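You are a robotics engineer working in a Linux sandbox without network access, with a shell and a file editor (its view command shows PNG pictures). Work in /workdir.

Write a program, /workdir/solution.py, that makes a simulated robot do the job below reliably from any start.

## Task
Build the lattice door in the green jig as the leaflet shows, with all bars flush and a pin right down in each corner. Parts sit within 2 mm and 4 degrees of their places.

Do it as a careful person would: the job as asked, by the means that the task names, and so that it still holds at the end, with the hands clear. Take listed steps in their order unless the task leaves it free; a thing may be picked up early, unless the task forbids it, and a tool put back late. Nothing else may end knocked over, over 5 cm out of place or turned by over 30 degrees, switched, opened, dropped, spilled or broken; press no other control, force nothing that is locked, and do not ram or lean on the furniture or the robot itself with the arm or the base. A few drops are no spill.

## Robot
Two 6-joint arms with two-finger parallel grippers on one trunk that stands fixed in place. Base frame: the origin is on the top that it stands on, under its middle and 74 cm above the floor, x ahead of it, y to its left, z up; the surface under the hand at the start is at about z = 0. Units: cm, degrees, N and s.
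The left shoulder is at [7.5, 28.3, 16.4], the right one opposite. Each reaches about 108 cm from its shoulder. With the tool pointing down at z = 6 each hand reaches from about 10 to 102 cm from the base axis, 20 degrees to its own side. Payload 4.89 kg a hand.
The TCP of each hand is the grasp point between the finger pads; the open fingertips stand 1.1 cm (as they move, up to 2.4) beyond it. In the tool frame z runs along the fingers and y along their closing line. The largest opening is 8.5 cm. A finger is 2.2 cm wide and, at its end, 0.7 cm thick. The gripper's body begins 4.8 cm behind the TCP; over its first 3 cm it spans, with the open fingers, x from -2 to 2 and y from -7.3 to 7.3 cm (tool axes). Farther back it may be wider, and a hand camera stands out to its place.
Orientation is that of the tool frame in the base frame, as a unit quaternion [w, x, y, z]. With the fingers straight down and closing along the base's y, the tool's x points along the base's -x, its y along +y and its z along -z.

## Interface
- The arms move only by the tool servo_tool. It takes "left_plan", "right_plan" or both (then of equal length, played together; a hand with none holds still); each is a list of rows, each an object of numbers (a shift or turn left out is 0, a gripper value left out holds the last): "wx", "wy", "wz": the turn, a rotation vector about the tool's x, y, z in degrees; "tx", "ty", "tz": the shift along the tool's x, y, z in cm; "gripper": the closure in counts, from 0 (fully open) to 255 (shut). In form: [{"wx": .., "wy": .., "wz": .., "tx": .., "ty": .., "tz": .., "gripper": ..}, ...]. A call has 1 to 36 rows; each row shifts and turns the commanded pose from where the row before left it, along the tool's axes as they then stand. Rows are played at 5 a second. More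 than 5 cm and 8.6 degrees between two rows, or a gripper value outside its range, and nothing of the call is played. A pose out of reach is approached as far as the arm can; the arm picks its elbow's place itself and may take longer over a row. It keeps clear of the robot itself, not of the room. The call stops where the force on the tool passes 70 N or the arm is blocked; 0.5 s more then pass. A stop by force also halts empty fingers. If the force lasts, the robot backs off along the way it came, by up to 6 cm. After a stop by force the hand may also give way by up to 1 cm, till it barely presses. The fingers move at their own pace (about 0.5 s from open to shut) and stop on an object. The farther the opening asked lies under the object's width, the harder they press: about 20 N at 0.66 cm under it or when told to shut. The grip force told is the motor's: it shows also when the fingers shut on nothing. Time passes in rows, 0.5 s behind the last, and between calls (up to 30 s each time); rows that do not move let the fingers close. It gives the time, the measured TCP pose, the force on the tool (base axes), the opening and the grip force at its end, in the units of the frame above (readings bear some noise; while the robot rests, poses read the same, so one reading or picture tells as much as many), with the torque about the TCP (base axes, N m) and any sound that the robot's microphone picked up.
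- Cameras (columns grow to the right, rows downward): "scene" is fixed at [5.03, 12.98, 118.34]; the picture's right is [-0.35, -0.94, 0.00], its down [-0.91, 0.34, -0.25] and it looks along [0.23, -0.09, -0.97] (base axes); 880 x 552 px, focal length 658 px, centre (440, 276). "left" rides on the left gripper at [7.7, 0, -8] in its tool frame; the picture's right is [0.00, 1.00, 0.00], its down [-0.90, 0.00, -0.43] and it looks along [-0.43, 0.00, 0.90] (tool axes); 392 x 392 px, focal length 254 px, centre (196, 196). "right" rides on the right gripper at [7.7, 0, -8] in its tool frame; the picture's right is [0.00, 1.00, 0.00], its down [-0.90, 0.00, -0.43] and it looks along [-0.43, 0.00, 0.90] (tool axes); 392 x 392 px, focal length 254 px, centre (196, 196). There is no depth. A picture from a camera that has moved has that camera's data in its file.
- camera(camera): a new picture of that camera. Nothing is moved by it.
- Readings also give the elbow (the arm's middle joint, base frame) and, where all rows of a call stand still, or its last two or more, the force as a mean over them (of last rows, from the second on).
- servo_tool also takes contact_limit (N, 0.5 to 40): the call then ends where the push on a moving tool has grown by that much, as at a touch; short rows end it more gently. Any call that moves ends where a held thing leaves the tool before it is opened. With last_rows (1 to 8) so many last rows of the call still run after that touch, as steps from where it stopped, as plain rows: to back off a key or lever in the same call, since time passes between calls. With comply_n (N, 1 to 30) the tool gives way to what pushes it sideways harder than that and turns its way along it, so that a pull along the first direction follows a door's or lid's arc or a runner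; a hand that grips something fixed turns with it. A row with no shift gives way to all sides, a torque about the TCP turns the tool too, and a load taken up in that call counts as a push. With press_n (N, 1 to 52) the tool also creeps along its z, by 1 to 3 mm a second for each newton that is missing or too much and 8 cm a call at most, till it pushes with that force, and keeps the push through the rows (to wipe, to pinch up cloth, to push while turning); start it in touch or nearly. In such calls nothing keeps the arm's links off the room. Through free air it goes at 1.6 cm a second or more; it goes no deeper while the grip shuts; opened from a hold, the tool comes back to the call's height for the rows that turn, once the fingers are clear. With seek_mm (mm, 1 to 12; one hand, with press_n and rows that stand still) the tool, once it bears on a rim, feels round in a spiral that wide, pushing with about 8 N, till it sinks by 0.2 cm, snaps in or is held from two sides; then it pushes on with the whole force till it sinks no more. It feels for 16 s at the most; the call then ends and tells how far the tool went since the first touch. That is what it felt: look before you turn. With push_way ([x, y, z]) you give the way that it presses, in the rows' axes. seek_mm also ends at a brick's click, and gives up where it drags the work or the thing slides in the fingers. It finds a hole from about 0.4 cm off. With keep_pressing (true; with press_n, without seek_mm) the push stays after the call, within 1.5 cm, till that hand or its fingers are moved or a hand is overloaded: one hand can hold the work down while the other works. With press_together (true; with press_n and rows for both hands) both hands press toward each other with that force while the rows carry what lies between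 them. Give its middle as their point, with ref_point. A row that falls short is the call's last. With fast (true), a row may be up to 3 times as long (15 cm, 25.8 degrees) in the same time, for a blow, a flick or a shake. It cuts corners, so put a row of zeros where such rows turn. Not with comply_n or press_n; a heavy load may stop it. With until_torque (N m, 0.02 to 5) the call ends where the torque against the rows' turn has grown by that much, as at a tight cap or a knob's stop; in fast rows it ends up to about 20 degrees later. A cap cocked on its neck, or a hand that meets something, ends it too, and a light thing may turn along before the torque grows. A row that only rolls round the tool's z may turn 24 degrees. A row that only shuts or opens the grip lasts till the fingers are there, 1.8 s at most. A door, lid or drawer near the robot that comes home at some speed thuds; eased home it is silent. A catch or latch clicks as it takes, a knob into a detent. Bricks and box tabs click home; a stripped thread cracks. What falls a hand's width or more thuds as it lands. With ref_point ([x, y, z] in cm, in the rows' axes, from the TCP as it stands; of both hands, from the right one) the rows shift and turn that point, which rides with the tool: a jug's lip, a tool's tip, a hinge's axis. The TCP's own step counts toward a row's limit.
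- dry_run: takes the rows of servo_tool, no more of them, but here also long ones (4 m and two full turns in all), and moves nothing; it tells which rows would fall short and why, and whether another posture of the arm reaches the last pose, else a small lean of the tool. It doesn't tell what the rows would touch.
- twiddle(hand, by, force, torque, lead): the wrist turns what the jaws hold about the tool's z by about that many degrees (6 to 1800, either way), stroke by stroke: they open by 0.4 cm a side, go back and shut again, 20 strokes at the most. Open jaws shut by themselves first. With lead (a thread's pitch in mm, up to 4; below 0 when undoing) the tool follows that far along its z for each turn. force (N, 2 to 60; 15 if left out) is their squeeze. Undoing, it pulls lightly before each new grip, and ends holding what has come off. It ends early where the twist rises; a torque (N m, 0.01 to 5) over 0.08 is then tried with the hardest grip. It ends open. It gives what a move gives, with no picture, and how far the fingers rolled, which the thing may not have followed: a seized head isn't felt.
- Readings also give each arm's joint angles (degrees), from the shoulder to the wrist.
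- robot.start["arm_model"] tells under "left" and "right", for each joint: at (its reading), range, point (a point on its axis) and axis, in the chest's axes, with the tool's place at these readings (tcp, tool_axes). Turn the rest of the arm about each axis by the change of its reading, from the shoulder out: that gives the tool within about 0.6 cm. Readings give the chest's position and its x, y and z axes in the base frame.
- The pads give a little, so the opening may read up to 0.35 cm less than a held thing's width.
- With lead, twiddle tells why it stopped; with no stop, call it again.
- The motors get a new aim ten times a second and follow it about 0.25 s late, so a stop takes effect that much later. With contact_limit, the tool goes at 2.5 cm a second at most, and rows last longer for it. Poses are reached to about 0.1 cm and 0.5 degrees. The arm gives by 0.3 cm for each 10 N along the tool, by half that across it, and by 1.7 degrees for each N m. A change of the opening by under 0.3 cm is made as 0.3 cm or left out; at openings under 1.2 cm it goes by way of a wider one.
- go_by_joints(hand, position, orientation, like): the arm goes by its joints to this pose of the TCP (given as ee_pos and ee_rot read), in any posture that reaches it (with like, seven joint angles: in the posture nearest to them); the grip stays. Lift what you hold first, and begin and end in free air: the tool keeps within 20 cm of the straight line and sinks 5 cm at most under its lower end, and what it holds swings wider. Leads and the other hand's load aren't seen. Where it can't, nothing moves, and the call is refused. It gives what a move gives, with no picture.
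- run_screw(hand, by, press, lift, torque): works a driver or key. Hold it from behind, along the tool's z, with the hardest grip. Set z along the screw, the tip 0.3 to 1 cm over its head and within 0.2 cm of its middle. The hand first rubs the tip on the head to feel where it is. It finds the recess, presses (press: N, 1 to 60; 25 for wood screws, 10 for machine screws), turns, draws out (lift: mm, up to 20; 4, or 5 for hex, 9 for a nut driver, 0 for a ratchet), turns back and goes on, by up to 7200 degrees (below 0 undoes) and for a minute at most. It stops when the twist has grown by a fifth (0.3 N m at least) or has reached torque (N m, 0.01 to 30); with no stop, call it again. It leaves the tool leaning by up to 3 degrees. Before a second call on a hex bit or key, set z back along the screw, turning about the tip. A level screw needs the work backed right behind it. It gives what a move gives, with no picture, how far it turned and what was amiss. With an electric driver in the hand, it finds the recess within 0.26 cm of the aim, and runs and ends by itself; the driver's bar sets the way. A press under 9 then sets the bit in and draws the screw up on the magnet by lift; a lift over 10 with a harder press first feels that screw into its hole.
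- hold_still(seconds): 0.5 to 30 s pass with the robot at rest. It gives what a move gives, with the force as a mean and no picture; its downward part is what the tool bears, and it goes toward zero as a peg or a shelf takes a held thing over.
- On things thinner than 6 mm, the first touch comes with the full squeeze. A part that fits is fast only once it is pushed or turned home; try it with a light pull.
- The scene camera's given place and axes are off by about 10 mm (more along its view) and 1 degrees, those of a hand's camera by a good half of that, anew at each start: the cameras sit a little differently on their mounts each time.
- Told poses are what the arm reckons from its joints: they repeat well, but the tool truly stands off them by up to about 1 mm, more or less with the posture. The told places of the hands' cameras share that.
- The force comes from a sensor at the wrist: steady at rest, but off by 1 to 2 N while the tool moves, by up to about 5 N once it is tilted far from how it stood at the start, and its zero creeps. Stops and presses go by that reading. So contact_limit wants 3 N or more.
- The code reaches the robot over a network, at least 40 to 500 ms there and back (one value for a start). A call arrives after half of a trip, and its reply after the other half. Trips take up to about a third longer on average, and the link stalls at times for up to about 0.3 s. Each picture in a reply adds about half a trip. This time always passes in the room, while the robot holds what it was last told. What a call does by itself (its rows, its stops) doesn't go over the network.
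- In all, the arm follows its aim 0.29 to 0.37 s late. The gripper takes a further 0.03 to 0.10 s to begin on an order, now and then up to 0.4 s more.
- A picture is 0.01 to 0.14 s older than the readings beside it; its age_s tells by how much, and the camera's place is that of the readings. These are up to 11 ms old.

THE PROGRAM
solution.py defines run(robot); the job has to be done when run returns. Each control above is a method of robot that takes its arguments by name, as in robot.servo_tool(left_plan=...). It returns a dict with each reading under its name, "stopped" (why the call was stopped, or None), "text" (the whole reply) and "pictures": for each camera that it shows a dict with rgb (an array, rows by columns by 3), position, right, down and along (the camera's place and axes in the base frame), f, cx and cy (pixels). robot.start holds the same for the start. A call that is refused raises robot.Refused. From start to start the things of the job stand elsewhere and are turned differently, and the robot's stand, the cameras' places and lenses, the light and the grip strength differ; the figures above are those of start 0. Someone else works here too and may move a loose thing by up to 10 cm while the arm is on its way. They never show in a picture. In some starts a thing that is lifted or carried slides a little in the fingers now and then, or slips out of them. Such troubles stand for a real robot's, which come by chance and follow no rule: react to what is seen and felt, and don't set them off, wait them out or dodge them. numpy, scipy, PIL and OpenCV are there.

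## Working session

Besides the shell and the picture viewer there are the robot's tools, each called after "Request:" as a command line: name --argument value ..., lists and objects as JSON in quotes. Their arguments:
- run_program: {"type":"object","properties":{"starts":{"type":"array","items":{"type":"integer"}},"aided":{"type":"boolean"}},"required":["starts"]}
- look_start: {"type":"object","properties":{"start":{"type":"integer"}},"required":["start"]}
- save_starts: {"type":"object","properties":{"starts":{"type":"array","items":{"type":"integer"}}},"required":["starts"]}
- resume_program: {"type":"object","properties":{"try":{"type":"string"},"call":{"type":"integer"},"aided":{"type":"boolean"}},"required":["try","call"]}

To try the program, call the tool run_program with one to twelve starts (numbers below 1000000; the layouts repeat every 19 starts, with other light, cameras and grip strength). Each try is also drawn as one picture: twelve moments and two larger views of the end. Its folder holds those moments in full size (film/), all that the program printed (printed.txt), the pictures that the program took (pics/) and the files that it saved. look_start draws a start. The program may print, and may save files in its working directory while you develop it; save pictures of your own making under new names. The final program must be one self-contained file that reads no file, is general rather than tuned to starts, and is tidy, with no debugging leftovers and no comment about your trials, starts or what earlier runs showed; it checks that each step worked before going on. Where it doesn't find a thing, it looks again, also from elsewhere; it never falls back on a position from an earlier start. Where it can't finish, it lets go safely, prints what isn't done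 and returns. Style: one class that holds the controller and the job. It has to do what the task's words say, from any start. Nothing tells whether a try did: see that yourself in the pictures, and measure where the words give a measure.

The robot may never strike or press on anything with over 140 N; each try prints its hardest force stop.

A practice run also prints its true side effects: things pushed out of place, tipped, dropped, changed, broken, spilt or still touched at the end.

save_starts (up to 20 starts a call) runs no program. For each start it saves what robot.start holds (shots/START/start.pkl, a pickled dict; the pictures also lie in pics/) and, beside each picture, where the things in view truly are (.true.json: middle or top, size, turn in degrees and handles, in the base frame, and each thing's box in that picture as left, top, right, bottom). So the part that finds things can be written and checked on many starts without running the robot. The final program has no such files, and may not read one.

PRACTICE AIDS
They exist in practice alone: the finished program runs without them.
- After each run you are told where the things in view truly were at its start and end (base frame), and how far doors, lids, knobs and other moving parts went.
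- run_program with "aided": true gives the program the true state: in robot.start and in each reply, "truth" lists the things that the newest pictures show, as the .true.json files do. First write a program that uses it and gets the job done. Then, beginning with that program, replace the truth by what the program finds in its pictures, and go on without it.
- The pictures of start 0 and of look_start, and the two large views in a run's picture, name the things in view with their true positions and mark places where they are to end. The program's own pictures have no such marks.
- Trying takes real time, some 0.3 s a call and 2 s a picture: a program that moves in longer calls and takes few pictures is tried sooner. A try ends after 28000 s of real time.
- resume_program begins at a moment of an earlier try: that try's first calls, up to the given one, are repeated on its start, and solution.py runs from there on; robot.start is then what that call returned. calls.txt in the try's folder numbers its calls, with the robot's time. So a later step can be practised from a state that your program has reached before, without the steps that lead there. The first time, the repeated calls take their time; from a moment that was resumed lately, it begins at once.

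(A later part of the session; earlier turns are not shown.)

```bash
cd /workdir; cat src/c_find.py src/d_motion.py
```

```text
# ---------------------------------------------------------------- finding things

CELL = 0.2


def ground_grid(middle, radius, height, yaw=0):
    steps = np.arange(-radius, radius + CELL / 2, CELL)
    cells = np.stack(np.broadcast_arrays(steps[:, None], steps[None], 0.), -1)
    return placed(frame(middle[0], middle[1], height, yaw), cells)


def top_view(shots, colour, cells):
    """For each cell, from -1 to 1, whether the pictures show the colour there; 0 if none shows it."""
    total, weight = np.zeros(cells.shape[:2]), np.full(cells.shape[:2], 1e-9)
    for shot in shots:
        pixels = pixels_of(shot, cells).astype(np.float32)
        steepness = unit(shot.camera[:3, 3] - cells)[..., 2]
        share = cv2.remap(shot.clear, pixels, None, cv2.INTER_NEAREST) * steepness ** 6
        total += share * (2 * cv2.remap(shot.layers[colour], pixels, None, cv2.INTER_LINEAR) - 1)
        weight += share
    return (total / weight).astype(np.float32)


def find_jig(shots):
    """The rough pose of the green plate, or None."""
    cells = ground_grid((35, 0), 55, 1.2)
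    green = cv2.morphologyEx(np.uint8(top_view(shots, 'green', cells) > 0), cv2.MORPH_OPEN, np.ones((7, 7)))
    labels, count = ndimage.label(green)
    for label in range(1, count + 1):
        (x, y), sides, angle = cv2.minAreaRect(cells[labels == label][:, :2].astype(np.float32))
        if np.abs(np.sort(sides)[::-1] - 2 * JIG.half[:2]).max() < 2.5:
            return frame(x, y, yaw=(angle + 90 * (sides[1] > sides[0])) % 180)
    return None


def find_leaflet(shots, jig):
    """The frame in the middle of the white leaflet's lower edge, beyond the jig; or None."""
    best, leaflet = 0.25, None
    for yaw in range(-16, 17, 2):
        cells = placed(frame(jig[0, 3], jig[1, 3], yaw=yaw), np.stack(np.broadcast_arrays(
            np.arange(13, 36, 0.5)[:, None], np.arange(-45, 45, 1.), 0.), -1))
        votes, seen = np.zeros((2, len(cells) - 3, cells.shape[1]))
        for shot in shots:
            pixels = pixels_of(shot, cells)
            white, free = sample(shot.layers['white'], pixels), sample(shot.free, pixels)
            counted = free[3:] * free[:-3] * (white[:-3] > 0.15)
            votes += counted * (2 * ramp(white[3:] / (white[:-3] + 0.01), 1.05, 1.2) - 1)
            seen += counted
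        score = ndimage.uniform_filter(votes / np.maximum(seen, 1), (3, 42), mode='constant')
        row, column = np.unravel_index(score.argmax(), score.shape)
        if score.max() > best:
            best, leaflet = score.max(), frame(*cells[row + 1, column, :2], yaw=yaw)
    return leaflet


def find_bars(shots, shape, middle, radius):
    """Rough poses of bars of this shape round a place, with scores, the likeliest first."""
    cells = ground_grid(middle, radius + shape.half[0], 2 * shape.half[2])
    view = top_view(shots, shape.colour, cells)
    size, centre = len(view), (len(view) - 1) / 2
    length, width = (2 * np.round(shape.half[:2] / CELL - 0.51).astype(int) + 1).tolist()
    best, best_yaw = np.full(view.shape, -1, np.float32), np.zeros(view.shape)
    for yaw in np.arange(-90, 90, 2):
        turn = cv2.getRotationMatrix2D((centre, centre), -float(yaw), 1)
        turned = cv2.warpAffine(view, turn, (size, size))
        strips, stubs = (cv2.blur(np.maximum(turned, 0), sides) for sides in ((3, length), (width, 11)))
        beside = sum(np.roll(strips, u * (width // 2 + 3), 1) for u in (-1, 1))
        beyond = sum(np.roll(stubs, u * (length // 2 + 12), 0) for u in (-1, 1))
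        score = cv2.blur(turned, (width, length)) - 0.4 * beside - 0.15 * beyond
        score = cv2.warpAffine(score, turn, (size, size), flags=cv2.WARP_INVERSE_MAP | cv2.INTER_LINEAR)
        best_yaw[score > best] = yaw
        best = np.maximum(best, score)
    found = []
    while best.max() > 0.15 and len(found) < 10:
        at = np.unravel_index(best.argmax(), best.shape)
        pose = frame(*cells[at][:2], shape.half[2], best_yaw[at])
        found.append((best[at], pose))
        along, across, _ = np.abs(np.moveaxis(placed(inv(pose), cells), -1, 0))
        alike = np.abs(wrapped(2 * (best_yaw - best_yaw[at]))) < 30
        best[alike & (along < 2 * shape.half[0] - 3) & (across < shape.half[1] + 0.5 + along / 12)] = -1
        best[np.hypot(along, across) < 1] = -1
    return found


def find_pins(shots, middle, radius):
    """Rough poses of pins round a place, with scores, the likeliest first."""
    spots = []
    for shot in shots:
        labels, _ = ndimage.label(cv2.blur(shot.layers['red'] * shot.clear, (3, 3)) > 0.55)
        for pixels in ndimage.value_indices(labels, ignore_value=0).values():
            place = on_plane(shot, np.mean(pixels, axis=1)[None, ::-1], 2)[0]
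            area = len(pixels[0]) * (placed(inv(shot.camera), place)[2] / shot.f) ** 2
            if 0.25 < area < 6 and len(pixels[0]) > 6 and norm(place[:2] - middle) < radius:
                spots.append(place)
    found = []
    for spot in spots:
        cells = ground_grid(spot, 1.6, 0)
        scores = cv2.blur(np.dstack([top_view(shots, 'red', cells + (0, 0, z)) for z in (0.4, 1.6, 2.6, 3.5)]), (3, 3))
        row, column, _ = np.unravel_index(scores.argmax(), scores.shape)
        found.append(((scores.max() + 1) / 2, frame(*cells[row, column, :2], PIN.half[2])))
    distinct = []
    for score, pose in sorted(found, key=lambda pair: -pair[0]):
        if all(norm(pose[:2, 3] - other[:2, 3]) > 2 for _, other in distinct):
            distinct.append((score, pose))
    return distinct


def find_parts(shots, shape, middle, radius):
    return find_pins(shots, middle, radius) if shape is PIN else find_bars(shots, shape, middle, radius)


def mismatch(shape, first, second):
    """How much two poses of a part differ as seen from above, as a length."""
    turn = 0 if shape is PIN else abs(wrapped(2 * (yaw_of(first) - yaw_of(second)))) / 2
    return norm(first[:2, 3] - second[:2, 3]) + turn / 4


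def fit_any_face(shots, shape, guess, spread, reach, others=(), on_table=False):
    """The pose of a bar near a guess, on whichever face and end for end."""
    poses = []
    for roll, turn in product((0, 90, 180, 270), (0, 180)):
        start = guess @ frame(yaw=turn, roll=roll)
        if on_table:
            start[2, 3] = shape.half[1 if roll % 180 else 2]
        turned_spread = np.abs(np.kron(np.eye(2), frame(roll=roll)[:3, :3])) @ spread
        poses.append(fit(shots, shape, start, turned_spread, coarse_to_fine(shape, reach), others))
    return max(poses, key=lambda pose: merit_of(shots, shape, pose, others))


def resting_bar(shot, shape, rough, known):
    """The pose of a bar that lies flat on the table near a rough pose."""
    return fit_any_face([shot], shape, rough, (1, 1, 0.02, 0.1, 0.1, 2), 6, known, on_table=True)


def propped_bar(shots, shape, rough, known):
    """The pose of a bar that lies on other things, from views of different sides."""
    ends = pixels_of(shots[0], placed(rough, np.outer((-1, 1), (shape.half[0], 0, 0)) + (0, 0, shape.half[2])))
    levels = [on_plane(shots[0], ends, height) for height in np.arange(0.6, 7, 0.3)]
    pairs = np.array([(first[0], second[1]) for first, second in product(levels, repeat=2)])
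    lines = np.linspace(pairs[:, 0], pairs[:, 1], 40, axis=1)
    shown = np.mean([top_view([shot], shape.colour, lines) for shot in shots[1:]], axis=(0, 2))
    start, end = pairs[shown >= shown.max() - 0.03].mean(0)
    x, y, z = unit(end - start)
    guess = frame(*(start + end) / 2, np.degrees(np.arctan2(y, x)), -np.degrees(np.arcsin(z)))
    return fit_any_face(shots, shape, guess, (1, 0.5, 0.5, 10, 3, 3), 12, known)


def pin_pose(middle, axis):
    """A pin's pose with its z along the axis, pointing up, and its y level."""
    x, y, z = unit(axis) * np.copysign(1, axis[2])
    return frame(*middle, np.degrees(np.arctan2(y, x)), np.degrees(np.arccos(min(z, 1))))


def resting_pin(shots, rough, known):
    """The pose of a pin near a rough pose, from views of different sides; or None."""
    steps = np.arange(-3, 3.01, 0.12)
    voxels = np.stack(np.meshgrid(steps, steps, steps[4:] + 2.6, indexing='ij'), -1) + (*rough[:2, 3], 0)
    red = np.min([sample(shot.layers['red'] * shot.clear, pixels_of(shot, voxels)) for shot in shots], axis=0) > 0.4
    red[red] = ~inside(voxels[red], known)
    labels, _ = ndimage.label(red)
    clouds = [voxels[labels == label] for label in np.flatnonzero(np.bincount(labels.ravel()) > 150) if label]
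    scored = []
    for cloud in sorted(clouds, key=len)[-3:]:
        middle = cloud.mean(0)
        axis = np.linalg.svd(cloud - middle, full_matrices=False)[2][0]
        level = min((0.4, 1.6, 3, 3.4), key=lambda height: abs(height - middle[2]))
        guesses = [(0.12, frame(*middle[:2], z), (0.5, 0.5, 0.02, 0.1, 0.1, 0.01)) for z in (1.6, 2, 2.8)]
        guesses += [(0.08, pin_pose((*middle[:2], level), axis * (1, 1, 0.001)), (0.02, 0.5, 0.5, 15, 0.1, 0.01)),
                    (0, pin_pose(middle, axis), (0.5, 0.5, 0.5, 15, 15, 0.01))]
        for bonus, guess, spread in guesses:
            pose = fit(shots, PIN, guess, spread, coarse_to_fine(PIN, 6), known)
            pose = pin_pose(pose[:3, 3], pose[:3, 2])
            away = norm(pose[:2, 3] - rough[:2, 3])
            scored.append((score_of(shots, PIN, pose, known) + bonus - away / 20, pose))
    return max(scored, key=lambda pair: pair[0])[1] if scored else None


# ---------------------------------------------------------------- planning moves

def unwound(hand, tool):
    """A tool pose as its place, its yaw as the wrist's joint has to reach it, and its lean."""
    x, y, z, w = Rotation.from_matrix((tool @ DOWN)[:3, :3]).as_quat()
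    heading = wrist_of(hand, tool)[1]
    yaw = heading + wrapped(np.degrees(2 * np.arctan2(z, w)) - heading)
    lean = step_between(frame(yaw=yaw), tool @ DOWN)[3:5]
    return np.r_[tool[:3, 3], yaw, lean]


def wound(states):
    """The tool poses for rows of such six numbers."""
    turns = (Rotation.from_euler('z', states[:, 3:4], degrees=True)
             * Rotation.from_rotvec(np.c_[states[:, 4:], np.zeros(len(states))], degrees=True))
    tools = np.tile(np.eye(4), (len(states), 1, 1))
    tools[:, :3, :3], tools[:, :3, 3] = turns.as_matrix(), states[:, :3]
    return tools @ DOWN


def path_through(states, stride=4.0, turn=8.0):
    """Tool poses, one for each row, from the first state on through the others."""
    dense = []
    for start, end in zip(states, states[1:]):
        change = end - start
        count = int(np.ceil(max(norm(change[:3]) / stride, norm(change[3:]) / turn, 1e-3)))
        dense += list(np.linspace(start, end, count + 1)[1:])
    return wound(np.array(dense))


def rows_for(start, tools):
    steps = [step_between(a, b) for a, b in zip([start, *tools], tools)]
    return [dict(zip(('tx', 'ty', 'tz', 'wx', 'wy', 'wz'), step.tolist())) for step in steps]


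def hand_balls(opening):
    """Balls (x, y, z, radius) in the tool's frame that stand for the hand; the first four are the fingertips."""
    side, tip = opening / 2, tip_length(opening)
    pairs = [(0.9, side + 0.3, tip - 0.2, 0.2), (-0.9, side + 0.3, tip - 0.2, 0.2), (0, side + 1.2, -3, 1.6),
             (0, max(side + 1.3, 3.8), -6.5, 2), (8, 1, -9.5, 2.3)]
    trunk = [(0, 0, z, 4.3) for z in (-11, -15, -19, -24)]
    return np.array([(x, u * y, z, radius) for x, y, z, radius in pairs for u in (-1, 1)] + trunk)


def part_balls(shape, held):
    """Balls in the tool's frame that stand for a held part."""
    axis = np.argmax(shape.half)
    radius = np.delete(shape.half, axis).min()
    middles = np.outer(np.linspace(-1, 1, 9) * (shape.half[axis] - radius), np.eye(3)[axis])
    return np.c_[placed(held, middles), np.full(9, radius)]


def gap_to_rod(points, start, end, radius):
    start, way = np.asarray(start), np.subtract(end, start)
    share = np.clip(((points - start) * way).sum(-1) / (way * way).sum(-1), 0, 1)
    return norm(points - start - share[..., None] * way, axis=-1) - radius


def gap_to_stand(points):
    """Distances from points to the arms' bases and the camera mast."""
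    rods = [((*base, 0), (*base, 17), 7) for base in BASES.values()]
    rods += [((0, 0, 0), (0, 0, 8), 4.5), ((-11, 0, 12), (5.5, 0, 12), 3), ((0, -2.7, 11), (-16, -2.7, 78), 2)]
    return np.min([gap_to_rod(points, *rod) for rod in rods], axis=0)


def slack(hand, tools):
    """For each tool pose, how far the arm is from folding up, stretching out or meeting the parked one."""
    radius, heading = wrist_of(hand, tools)
    ahead = np.c_[np.cos(np.radians(heading)), np.sin(np.radians(heading))]
    tcp, fingers = tools[:, :3, 3], tools[:, :3, 2]
    wrist = tcp - 24.2 * fingers
    link = 10 * unit(np.c_[-fingers[:, 2], (fingers[:, :2] * ahead).sum(1)])
    forearm = np.c_[np.sqrt(np.maximum(radius ** 2 - 13.3 ** 2, 0)), wrist[:, 2]] - link
    span = norm(forearm - (0, 16.4), axis=1)
    shoulder = np.c_[BASES[hand] + 14 * SIDES[hand] * ahead[:, ::-1] * (1, -1), np.full(len(tools), 16.4)]
    axis = np.linspace(tcp, wrist, 5)
    mirror = np.array([1, -SIDES[hand], 1])
    return np.min([span - 15.6, 80 - span, forearm[:, 1] - 10, gap_to_rod(shoulder, tcp, wrist, 15.3),
                   norm(tcp[:, :2] - BASES[hand], axis=1) - 12,
                   gap_to_rod(axis, mirror * (7.2, 28, 16), mirror * (7.2, 28, 58), 15).min(0),
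                   gap_to_rod(axis, mirror * (51, 33, 58), mirror * (51, 33, 82), 13).min(0)], axis=0)


def gap_to_leaflet(leaflet, points):
    """Distances from points to the leaning leaflet, whose frame lies in the middle of its lower edge."""
    back, side, up = np.moveaxis(placed(inv(leaflet), points), -1, 0)
    return np.max([0.5 * up - 0.866 * back, np.abs(side) - 21, up - 26.5], axis=0)


def carried(tools, points):
    """Points of the tool's frame in the base frame, a row for each tool pose."""
    return np.einsum('nij,mj->nmi', tools[:, :3, :3], points[:, :3]) + tools[:, None, :3, 3]


def lowest(tools, balls):
    return (carried(tools, balls)[..., 2] - balls[:, 3]).min(1)


def room(hand, tools, balls, leaflet):
    """For each tool pose, how much room is left round the balls and within the arm's reach."""
    points = carried(tools, balls)
    gaps = np.minimum(gap_to_stand(points), gap_to_leaflet(leaflet, points)) - balls[:, 3]
    return np.minimum(gaps.min(1), slack(hand, tools) + 1)


def route(hand, start, goal, balls, leaflet):
    """The tool poses of a short way from start to goal that keeps clear of things."""
    first, last = unwound(hand, start), unwound(hand, goal)
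    wanted = min(2, room(hand, np.array([start, goal]), balls, leaflet).min() - 0.2)
    ways = [[first, last]]
    for x, y, shares in product(range(16, 57, 8), range(-72, 73, 8), ((0, 0), (0, 1), (0.5, 0.5), (1, 1))):
        ways.append([first, *(np.r_[x, y, (first + share * (last - first))[2:]] for share in shares), last])

    def duration(way):
        changes = np.diff(way, axis=0)
        return np.hypot(norm(changes[:, :3], axis=1) / 4, norm(changes[:, 3:], axis=1) / 8).sum()

    best_room, best_way = -np.inf, None
    for way in sorted(ways, key=duration):
        least = room(hand, path_through(way, 2, 5), balls, leaflet).min()
        if least > best_room:
            best_room, best_way = least, way
        if least >= wanted:
            break
    return path_through(best_way)


def view_pose(target, distance, yaw, pitch):
    """The tool pose from which the camera has the target in the middle of its picture."""
    return frame(*target, yaw, pitch) @ DOWN @ rigid(-placed(CAMERA_MOUNT, (0, 0, distance)), np.eye(3))


def twist_of(hand, tools):
    """How far the wrist's last joint is turned."""
    upright = tools @ DOWN
    yaws = np.arctan2(upright[..., 1, 0] - upright[..., 0, 1], upright[..., 0, 0] + upright[..., 1, 1])
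    return wrapped(np.degrees(yaws) - wrist_of(hand, tools)[1])


def awkwardness(hand, tools, opening, leaflet):
    """For each tool pose, a cost that grows as room gets tight, the wrist nears its stop or the hand lies flat."""
    balls = hand_balls(opening)
    tight = np.maximum(2 - room(hand, tools, balls, leaflet), 0) + np.maximum(4 - lowest(tools, balls[4:]), 0)
    twist = np.abs(twist_of(hand, tools))
    return tight + tight ** 2 + twist / 150 + np.maximum(twist - 165, 0) * 5 + 100 * (tools[:, 2, 2] > -0.55)


# ---------------------------------------------------------------- grasps

def pinch(x, height, yaw, pitch):
    """The tool's pose in a part's frame, with the fingertips at x toward the camera and at a height."""
    return frame(yaw=yaw) @ frame(-x, 0, height, pitch=pitch) @ DOWN @ frame(z=-tip_length(0))


def corner_drop(pitch):
    return FINGER_HALF_WIDTH * abs(np.sin(np.radians(pitch)))


def bar_grasps(shape):
    """Ways to hold a bar by any face, each with its cost."""
    steps = np.r_[0, 1.9, 4, 5.9, np.arange(8, shape.half[0], 2)]
    for roll, x, pitch, yaw in product((0, 90, 180, 270), np.unique([steps, -steps]),
                                       (0, 10, -10, 24, -24, 36, -36), (0, 180)):
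        height = 0.2 - shape.half[1 if roll % 180 else 2] + corner_drop(pitch)
        yield abs(x) / 2 + abs(pitch) / 10 + 3 * (roll == 180), frame(roll=roll) @ pinch(x, height, yaw, pitch)


def pin_grasps():
    """Ways to hold a pin by either end, or across its middle or end to end as it lies, each with its cost."""
    choices = [(0, 0.45, pitch) for pitch in (0, 12, 24, 36, 48)]
    choices += [(0, 0.1, 48), (0, -0.1, 48), (0, -0.3, 48), (0.25, 0.3, 36), (0.5, 0.3, 48)]
    for (x, height, pitch), u, yaw, end in product(choices, (1, -1), range(0, 360, 15), (0, 180)):
        if pitch or u == 1:
            yield pitch / 10 + 2 * x + 4 * (0.45 - height), frame(roll=end) @ pinch(-u * x, height, yaw, u * pitch)
    for x, yaw in product((0, 0.8, -0.8), (0, 90, 180, 270)):
        yield abs(x), frame(pitch=-90) @ pinch(x, -0.25, yaw, 0)


def width_in(shape, grasp):
    """How wide a part is between the fingers."""
    return 2 * shape.half[np.argmax(np.abs(grasp[:3, 1]))]


def can_seat(shape, grasp):
    """Whether a part held like this can go into its place. A short bar's fingers go between the long bars."""
    if shape is PIN:
        return abs(grasp[2, 2]) > 0.5
    along = abs(placed(grasp, (0, 0, tip_length(0)))[0])
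    if shape is SHORT_BAR:
        return grasp[2, 2] < -0.96 and min(abs(along - 1.9), abs(along - 5.9)) < 0.6
    return grasp[2, 2] < -0.7 and along < shape.half[0] - 4.5


def grasps_of(shape):
    """All ways to hold a part, as the tool's poses in its frame, with their costs and widths."""
    costs, grasps = map(np.array, zip(*(pin_grasps() if shape is PIN else bar_grasps(shape))))
    costs = costs + [0 if can_seat(shape, grasp) else 10 for grasp in grasps]
    return grasps, costs, np.array([width_in(shape, grasp) for grasp in grasps])


def equal_places(shape, place):
    """The poses of a part that fill its place equally well."""
    count = 24 if shape is PIN else 2 if shape.colour == 'wood' else 1
    ends = (0, 180) if shape is PIN else (0,)
    return np.array([place @ frame(yaw=360 * k / count, roll=end) for k in range(count) for end in ends])


def finger_points(opening):
    """Points in the tool's frame that fill the ends of the open fingers."""
    sides = np.outer((-1, 1), opening / 2 + np.array((0.05, 0.45, 0.85))).ravel()
    return np.array(list(product(np.linspace(-1.2, 1.2, 5), sides, tip_length(opening) - np.arange(4))))


def obstruction(tools, opening, shots, known):
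    """For each tool pose, a cost that grows as the open fingers meet the table, known things or seen ones."""
    fingers = carried(tools, finger_points(opening))
    blocked = inside(fingers, known)
    for colour, top in (('red', 1.8), ('red', 3), ('wood', 1.2)):
        spots = fingers * (1, 1, 0) + (0, 0, top)
        shown = np.min([top_view([shot], colour, spots) for shot in shots], axis=0) > 0
        blocked |= shown & (fingers[..., 2] < top + 0.1) & (top < 3 or len(shots) > 1)
    return 0.8 * blocked.sum(1) + 100 * np.maximum(0.05 - fingers[..., 2].min(1), 0)


def meeting_pose(giver, own, other):
    """The pose in which a bar is passed on: pointing ahead, each hand's grasp leaning to its own side."""
    first, second = (unit(-grasp[:3, 2] * (0, 1, 1)) for grasp in (own, other))
    up, left = unit(first + second), SIDES[giver] * unit(first - second)
    return rigid((33, 0, 9), [np.cross(left, up), left, up])


def wiggle(radius, swing, rounds):
    """Offsets that feel round a place in growing circles while swinging about the vertical."""
    count = 6 * rounds
    angles, sizes = np.arange(1, count + 1) * 2 * np.pi / 6.4, np.linspace(0.5, 1, count)
    return [frame(s * radius * np.cos(a), s * radius * np.sin(a), yaw=s * swing * np.sin(0.62 * a))
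            for a, s in zip(angles, sizes)] + [np.eye(4)]


def grip(opening):
    """A row that sets the fingers to an opening."""
    return {'gripper': round(255 * (1 - min(opening / WIDE_OPEN, 1)))}


def standoff(tool, least=3):
    """The pose, back along the fingers, from which a grasp is approached."""
    return tool @ frame(z=-max(least, (4.8 - lowest(tool[None], hand_balls(0))[0]) / max(-tool[2, 2], 0.5)))
```

```bash
cd /workdir; cat src/e_job.py | head -260
```

```text
# ---------------------------------------------------------------- the job

PARKING = {'left': frame(51, 33, 58) @ DOWN, 'right': frame(51, -33, 58) @ DOWN}
SURVEY = {'left': [(46, 30), (28, 14), (30, 38), (40, 58)],
          'right': [(48, -50), (28, -56), (24, -36), (16, -18), (20, 2), (46, 12), (46, -20)]}
TRAVEL_HEIGHT = 5.4
FINGER_PLAY = 0.7
FRAME_TOP = 3.0


class LatticeDoor:
    """The controller of both arms and the job of building the door."""

    def __init__(self, robot):
        self.robot = robot
        self.tool, self.opening = {}, {}
        self.take_in(robot.start)
        self.mount = dict.fromkeys(BASES, CAMERA_MOUNT)
        self.cast, self.jig, self.table = {}, {}, {}
        self.leaflet = frame(48, 0)
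        self.hand = 'right'
        self.load = None
        self.surveys, self.leads, self.taken, self.built = [], {}, [], []
        self.fresh_surveys = 0

    def note(self, *words):
        print('   ', *words)

    # ------------------------------------------------------------ moving

    def take_in(self, reply):
        for hand in BASES:
            w, x, y, z = reply[f'{hand}_ee_rot']
            self.tool[hand] = rigid(reply[f'{hand}_ee_pos'], Rotation.from_quat((x, y, z, w)).as_matrix())
            self.opening[hand] = reply[f'{hand}_grip_width']
        return reply

    @property
    def here(self):
        return self.tool[self.hand]

    def play(self, rows, **options):
        """Plays rows with the working hand, in several calls if need be. Returns the last reply."""
        for begin in range(0, len(rows), 36):
            reply = self.take_in(self.robot.servo_tool(**{f'{self.hand}_plan': rows[begin:begin + 36]}, **options))
            if reply['stopped']:
                break
        return reply

    def rows_through(self, goals, stride=4.0):
        return rows_for(self.here, path_through([unwound(self.hand, pose) for pose in (self.here, *goals)], stride))

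    def is_at(self, goal, within=0.5):
        error = step_between(self.here, goal)
        return norm(error[:3]) < within and norm(error[3:]) < 4 * within

    def move(self, *goals, stride=4.0, **options):
        """Goes straight through the goals. Tells whether the hand arrived."""
        self.play(self.rows_through(goals, stride), **options)
        return self.is_at(goals[-1])

    def balls(self, opening=0):
        hand = hand_balls(max(self.opening[self.hand], opening))
        return hand if self.load is None else np.r_[hand, part_balls(self.load.shape, self.load.held)]

    def travel(self, goal, opening=None):
        """Rises clear of the work and goes to the goal round whatever is in the way. Tells whether it arrived."""
        rise = min(TRAVEL_HEIGHT, lowest(goal[None], self.balls())[0]) - lowest(self.here[None], self.balls())[0]
        lifts = [raised(self.here, h) for h in np.linspace(0, rise, int(rise / 2.2) + 2)[1:]] if rise > 0.3 else []
        way = route(self.hand, [self.here, *lifts][-1], goal, self.balls(opening or 0), self.leaflet)
        rows = rows_for(self.here, [*lifts, *way])
        if opening is not None:
            rows[len(lifts)].update(grip(opening))
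        self.play(rows)
        return self.is_at(goal)

    def can_reach(self, *goals):
        rows = self.rows_through(goals, 8)
        return 'fall short' not in self.robot.dry_run(**{f'{self.hand}_plan': rows[:36]})['text']

    def work_with(self, hand):
        """Makes this hand the working one, with the other parked high up."""
        if hand != self.hand:
            self.travel(PARKING[self.hand], WIDE_OPEN)
            self.hand = hand

    def press(self, rows, force):
        return self.play(rows, press_n=force, push_way=(-self.here[2, :3]).tolist())

    def touch(self, place, force):
        """Presses the shut fingertips on a place from above. Returns the height at which they rest."""
        turn = self.here[:3, :3]
        corner = turn @ (FINGER_HALF_WIDTH * np.clip(-10 * turn[2, 0], -1, 1), 0, tip_length(0))
        self.move(rigid(place + (0, 0, 0.25) - corner, turn), stride=1.5, contact_limit=force)
        for _ in range(4):
            before = self.here[2, 3]
            reply = self.press([{}] * 5, force)
            if reply[f'{self.hand}_force'][2] > 0.4 * force or before - self.here[2, 3] < 0.05:
                break
        return self.here[2, 3] + corner[2]

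    # ------------------------------------------------------------ looking

    def shoot(self):
        """A new picture of the hand's camera. Its axes tell the tool's more finely than the readings."""
        hand = self.hand
        picture = self.robot.camera(camera=hand)['pictures'][hand]
        axes = Rotation.from_matrix(np.transpose([picture[name] for name in ('right', 'down', 'along')]))
        self.tool[hand] = tool = rigid(self.here[:3, 3], axes.as_matrix() @ CAMERA_MOUNT[:3, :3].T)
        rgb = np.asarray(picture['rgb'], np.float32)
        if hand not in self.cast:
            self.cast[hand] = colour_cast(rgb)
        shot = Record(hand=hand, tool=tool, camera=tool @ self.mount[hand], opening=self.opening[hand],
                      f=picture['f'], centre=np.array([picture['cx'], picture['cy']]) - 0.5,
                      layers=colour_layers(rgb, self.cast[hand]))
        shot.free = shot.clear = free_view(shot, 3 if hand in self.jig else 16)
        return shot

    def look(self, target, distance, yaw=None, pitch=10, unlike=None):
        """Takes a picture of the target from the easy pose that is most like the one asked."""
        if yaw is None:
            yaw = wrist_of(self.hand, frame(*target))[1]
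        choices = np.array(list(product(range(-165, 181, 15), (0, 12, -12, 24, 36, 48), (0, 5, 10))))
        tools = np.array([view_pose(target, distance + c[2], yaw + c[0], pitch + c[1]) for c in choices])
        costs = np.abs(choices) @ (1 / 40, 1 / 12, 1 / 4) + awkwardness(self.hand, tools, WIDE_OPEN, self.leaflet)
        costs += 5 * np.maximum(TRAVEL_HEIGHT - lowest(tools, hand_balls(WIDE_OPEN)), 0)
        if unlike is not None:
            apart = norm((tools @ CAMERA_MOUNT)[:, :3, 2] - unlike.camera[:3, 2], axis=1)
            costs += 30 * np.maximum(0.6 - apart, 0)
        self.travel(tools[np.argmin(costs)], WIDE_OPEN)
        return self.shoot()

    def calibrate(self):
        """Finds the jig, and from views of it the camera's true place on the hand."""
        hand, shots = self.hand, []
        for x, y in ((36, 0), (36, 18), (36, -18), (46, 0), (26, 0)):
            shots.append(self.look((x, y, 0), 48, 0, 15))
            rough = find_jig(shots)
            if rough is not None:
                break
        else:
            raise RuntimeError('the jig is not to be seen')
        self.leaflet = frame(rough[0, 3] + 17, rough[1, 3])
        shots.append(self.look(rough[:3, 3], 34, -50, 15))
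        corners = [placed(rough, (12.5 * u, 8.5 * v, 1.2)) for u, v in ((-1, 1), (-1, -1), (1, -1), (1, 1))]
        shots += [self.look(corner, 19, yaw, 5) for corner, yaw in zip(corners, (-80, -25, 25, 80))]
        self.travel(frame(*rough[:2, 3], 4.8, yaw=60) @ DOWN, 0)
        self.table[hand] = self.touch(placed(rough, (0, 0, 1.2)), 6) - 1.2
        spread = (3, 3, 0.001, 0.03, 0.03, 3)
        jig = fit(shots, JIG, rough, spread, coarse_to_fine(JIG, 24), mount_spread=(1, 1, 1, 1, 1, 1))
        self.note(hand, 'table', self.table[hand], step_between(np.eye(4), jig), score_of(shots, JIG, jig),
                  step_between(shots[0].tool @ CAMERA_MOUNT, shots[0].camera))
        if score_of(shots, JIG, jig) < 0.6:
            raise RuntimeError('the jig could not be measured')
        self.jig[hand], self.mount[hand] = jig, inv(shots[0].tool) @ shots[0].camera
        self.surveys += shots[:-4]

    def survey(self, shift=(0, 0)):
        """Looks over the working hand's side of the table."""
        self.surveys += [self.look((*np.add(spot, shift), 0), 38, pitch=20) for spot in SURVEY[self.hand]]
        leaflet = find_leaflet(self.surveys, self.jig[self.hand])
        self.leaflet = self.leaflet if leaflet is None else leaflet
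        self.note('leaflet', None if leaflet is None else step_between(np.eye(4), leaflet))

    def known(self):
        """The jig and what is built in it."""
        jig = self.jig[self.hand]
        return [(JIG, jig)] + [(shape, jig @ place) for shape, place in self.built]

    def leads_in(self, shots, shape, middle, radius):
        """Rough poses of loose parts of this shape round a place, with scores, the likeliest first."""
        found = find_parts(shots, shape, middle, radius)
        found = [(score, pose) for score, pose in found if gap_to_leaflet(self.leaflet, pose[:3, 3]) > 0]
        self.note('leads', [(round(float(a), 2), *p[:2, 3].round(1).tolist(), round(yaw_of(p))) for a, p in found])
        return [(score, pose) for score, pose in found if score > 0.25]

    def next_lead(self, shape):
        """The rough pose of a part that has not been tried, from new surveys if need be; or None."""
        while True:
            if shape.name not in self.leads:
                shots = singled_out(self.surveys, shape, self.known() + self.taken)
                found = self.leads_in(shots, shape, (35, 0), 68)
                self.leads[shape.name] = [pose for score, pose in found if score > 0.5 * found[0][0]]
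            if self.leads[shape.name]:
                return self.leads[shape.name].pop(0)
            if self.fresh_surveys == 2:
                return None
            self.fresh_surveys += 1
            self.surveys, self.leads, self.taken = [], {}, []
            for hand in (self.hand, OTHER[self.hand]):
                self.work_with(hand)
                self.survey((-3 * self.fresh_surveys, 4 * SIDES[hand] * self.fresh_surveys))

    def search_near(self, shape, spot):
        """Looks round a place for a part that has gone astray, and makes it the next lead."""
        spot = np.array([*spot[:2], 1])
        heading = wrist_of(self.hand, frame(*spot))[1]
        shots = [self.look(spot, 34, heading + turn, 8) for turn in (-60, 60)]
        found = [self.leads_in(singled_out([shot], shape, self.known()), shape, spot[:2], 24) for shot in shots]
        old = self.leads.setdefault(shape.name, [])
        new = []
        for score, pose in sorted(sum(found, []), key=lambda pair: norm(pair[1][:2, 3] - spot[:2]) / 60 - pair[0]):
            if all(mismatch(shape, pose, other) > 2.5 for other in old + new):
                new.append(pose)
        old[:0] = new[:2]

    def sight(self, shape, lead, distance, yaw, pitch):
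        """Takes a picture of a lead. Returns it with the rough poses of the parts that it may be."""
        shots = singled_out([self.look(lead[:3, 3], distance, yaw, pitch)], shape, self.known())
        found = self.leads_in(shots, shape, lead[:2, 3], 12)
        found.sort(key=lambda pair: mismatch(shape, pair[1], lead) / 25 - pair[0])
        return shots, [pose for _, pose in found[:2]]

    def examine_bar(self, shape, lead):
        """Measures a bar at or near a lead. Returns its pose and the pictures, or None."""
        heading, known = wrist_of(self.hand, lead)[1], self.known()
        yaw = heading + wrapped(2 * (yaw_of(lead) - heading)) / 2
        shots, roughs = self.sight(shape, lead, shape.half[0] + 12, yaw, 20)
        if not roughs:
            return None
        pose = resting_bar(shots[0], shape, roughs[0], known)
        self.note('seen', step_between(np.eye(4), pose), score_of(shots, shape, pose, known))
        if score_of(shots, shape, pose, known) > 0.72:
            return pose, shots
        shots += singled_out([self.look(roughs[0][:3, 3], shape.half[0] + 14, yaw + 90, 0, shots[0])], shape, known)
        poses = [fit_any_face(shots, shape, pose, (1, 1, 0.02, 0.1, 0.1, 2), 6, known, on_table=True)]
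        poses += [propped_bar(order, shape, rough, known) for rough in roughs for order in (shots,)]
        for pose in poses:
            self.note('propped', step_between(np.eye(4), pose), score_of(shots, shape, pose, known))
        poses = [pose for pose in poses if score_of(shots, shape, pose, known) > 0.52]
        if poses:
            return max(poses, key=lambda pose: pose[2, 3] / 4 + score_of(shots, shape, pose, known)), shots
        return None

    def examine_pin(self, lead):
        """Measures a pin at or near a lead. Returns its pose and the pictures, or None."""
        heading, known = wrist_of(self.hand, lead)[1], self.known()
        shots, roughs = self.sight(PIN, lead, 20, heading + 40, 0)
        for rough in roughs:
            second = singled_out([self.look(rough[:3, 3], 18, heading - 40, 0, shots[0])], PIN, known)
            pose = resting_pin(shots + second, rough, known)
            if pose is not None:
                self.note('seen', pose[:3, 3], pose[:3, 2], score_of(shots + second, PIN, pose, known))
            if pose is not None and score_of(shots + second, PIN, pose, known) > 0.55:
                return pose, shots + second
        return None

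    # ------------------------------------------------------------ taking a part

    def choose_grasp(self, shape, pose, shots, place, failed):
        """The easiest grasp, in the part's frame, that is clear of other things and serves its place; or None."""
        grasps, costs, widths = grasps_of(shape)
        tools = pose @ grasps
        costs += np.abs(wrapped(twist_of(self.hand, tools) - twist_of(self.hand, self.here))) / 200
        for width in np.unique(widths):
            these = widths == width
            costs[these] += awkwardness(self.hand, tools[these], width + FINGER_PLAY, self.leaflet)
            these &= costs < 100
```

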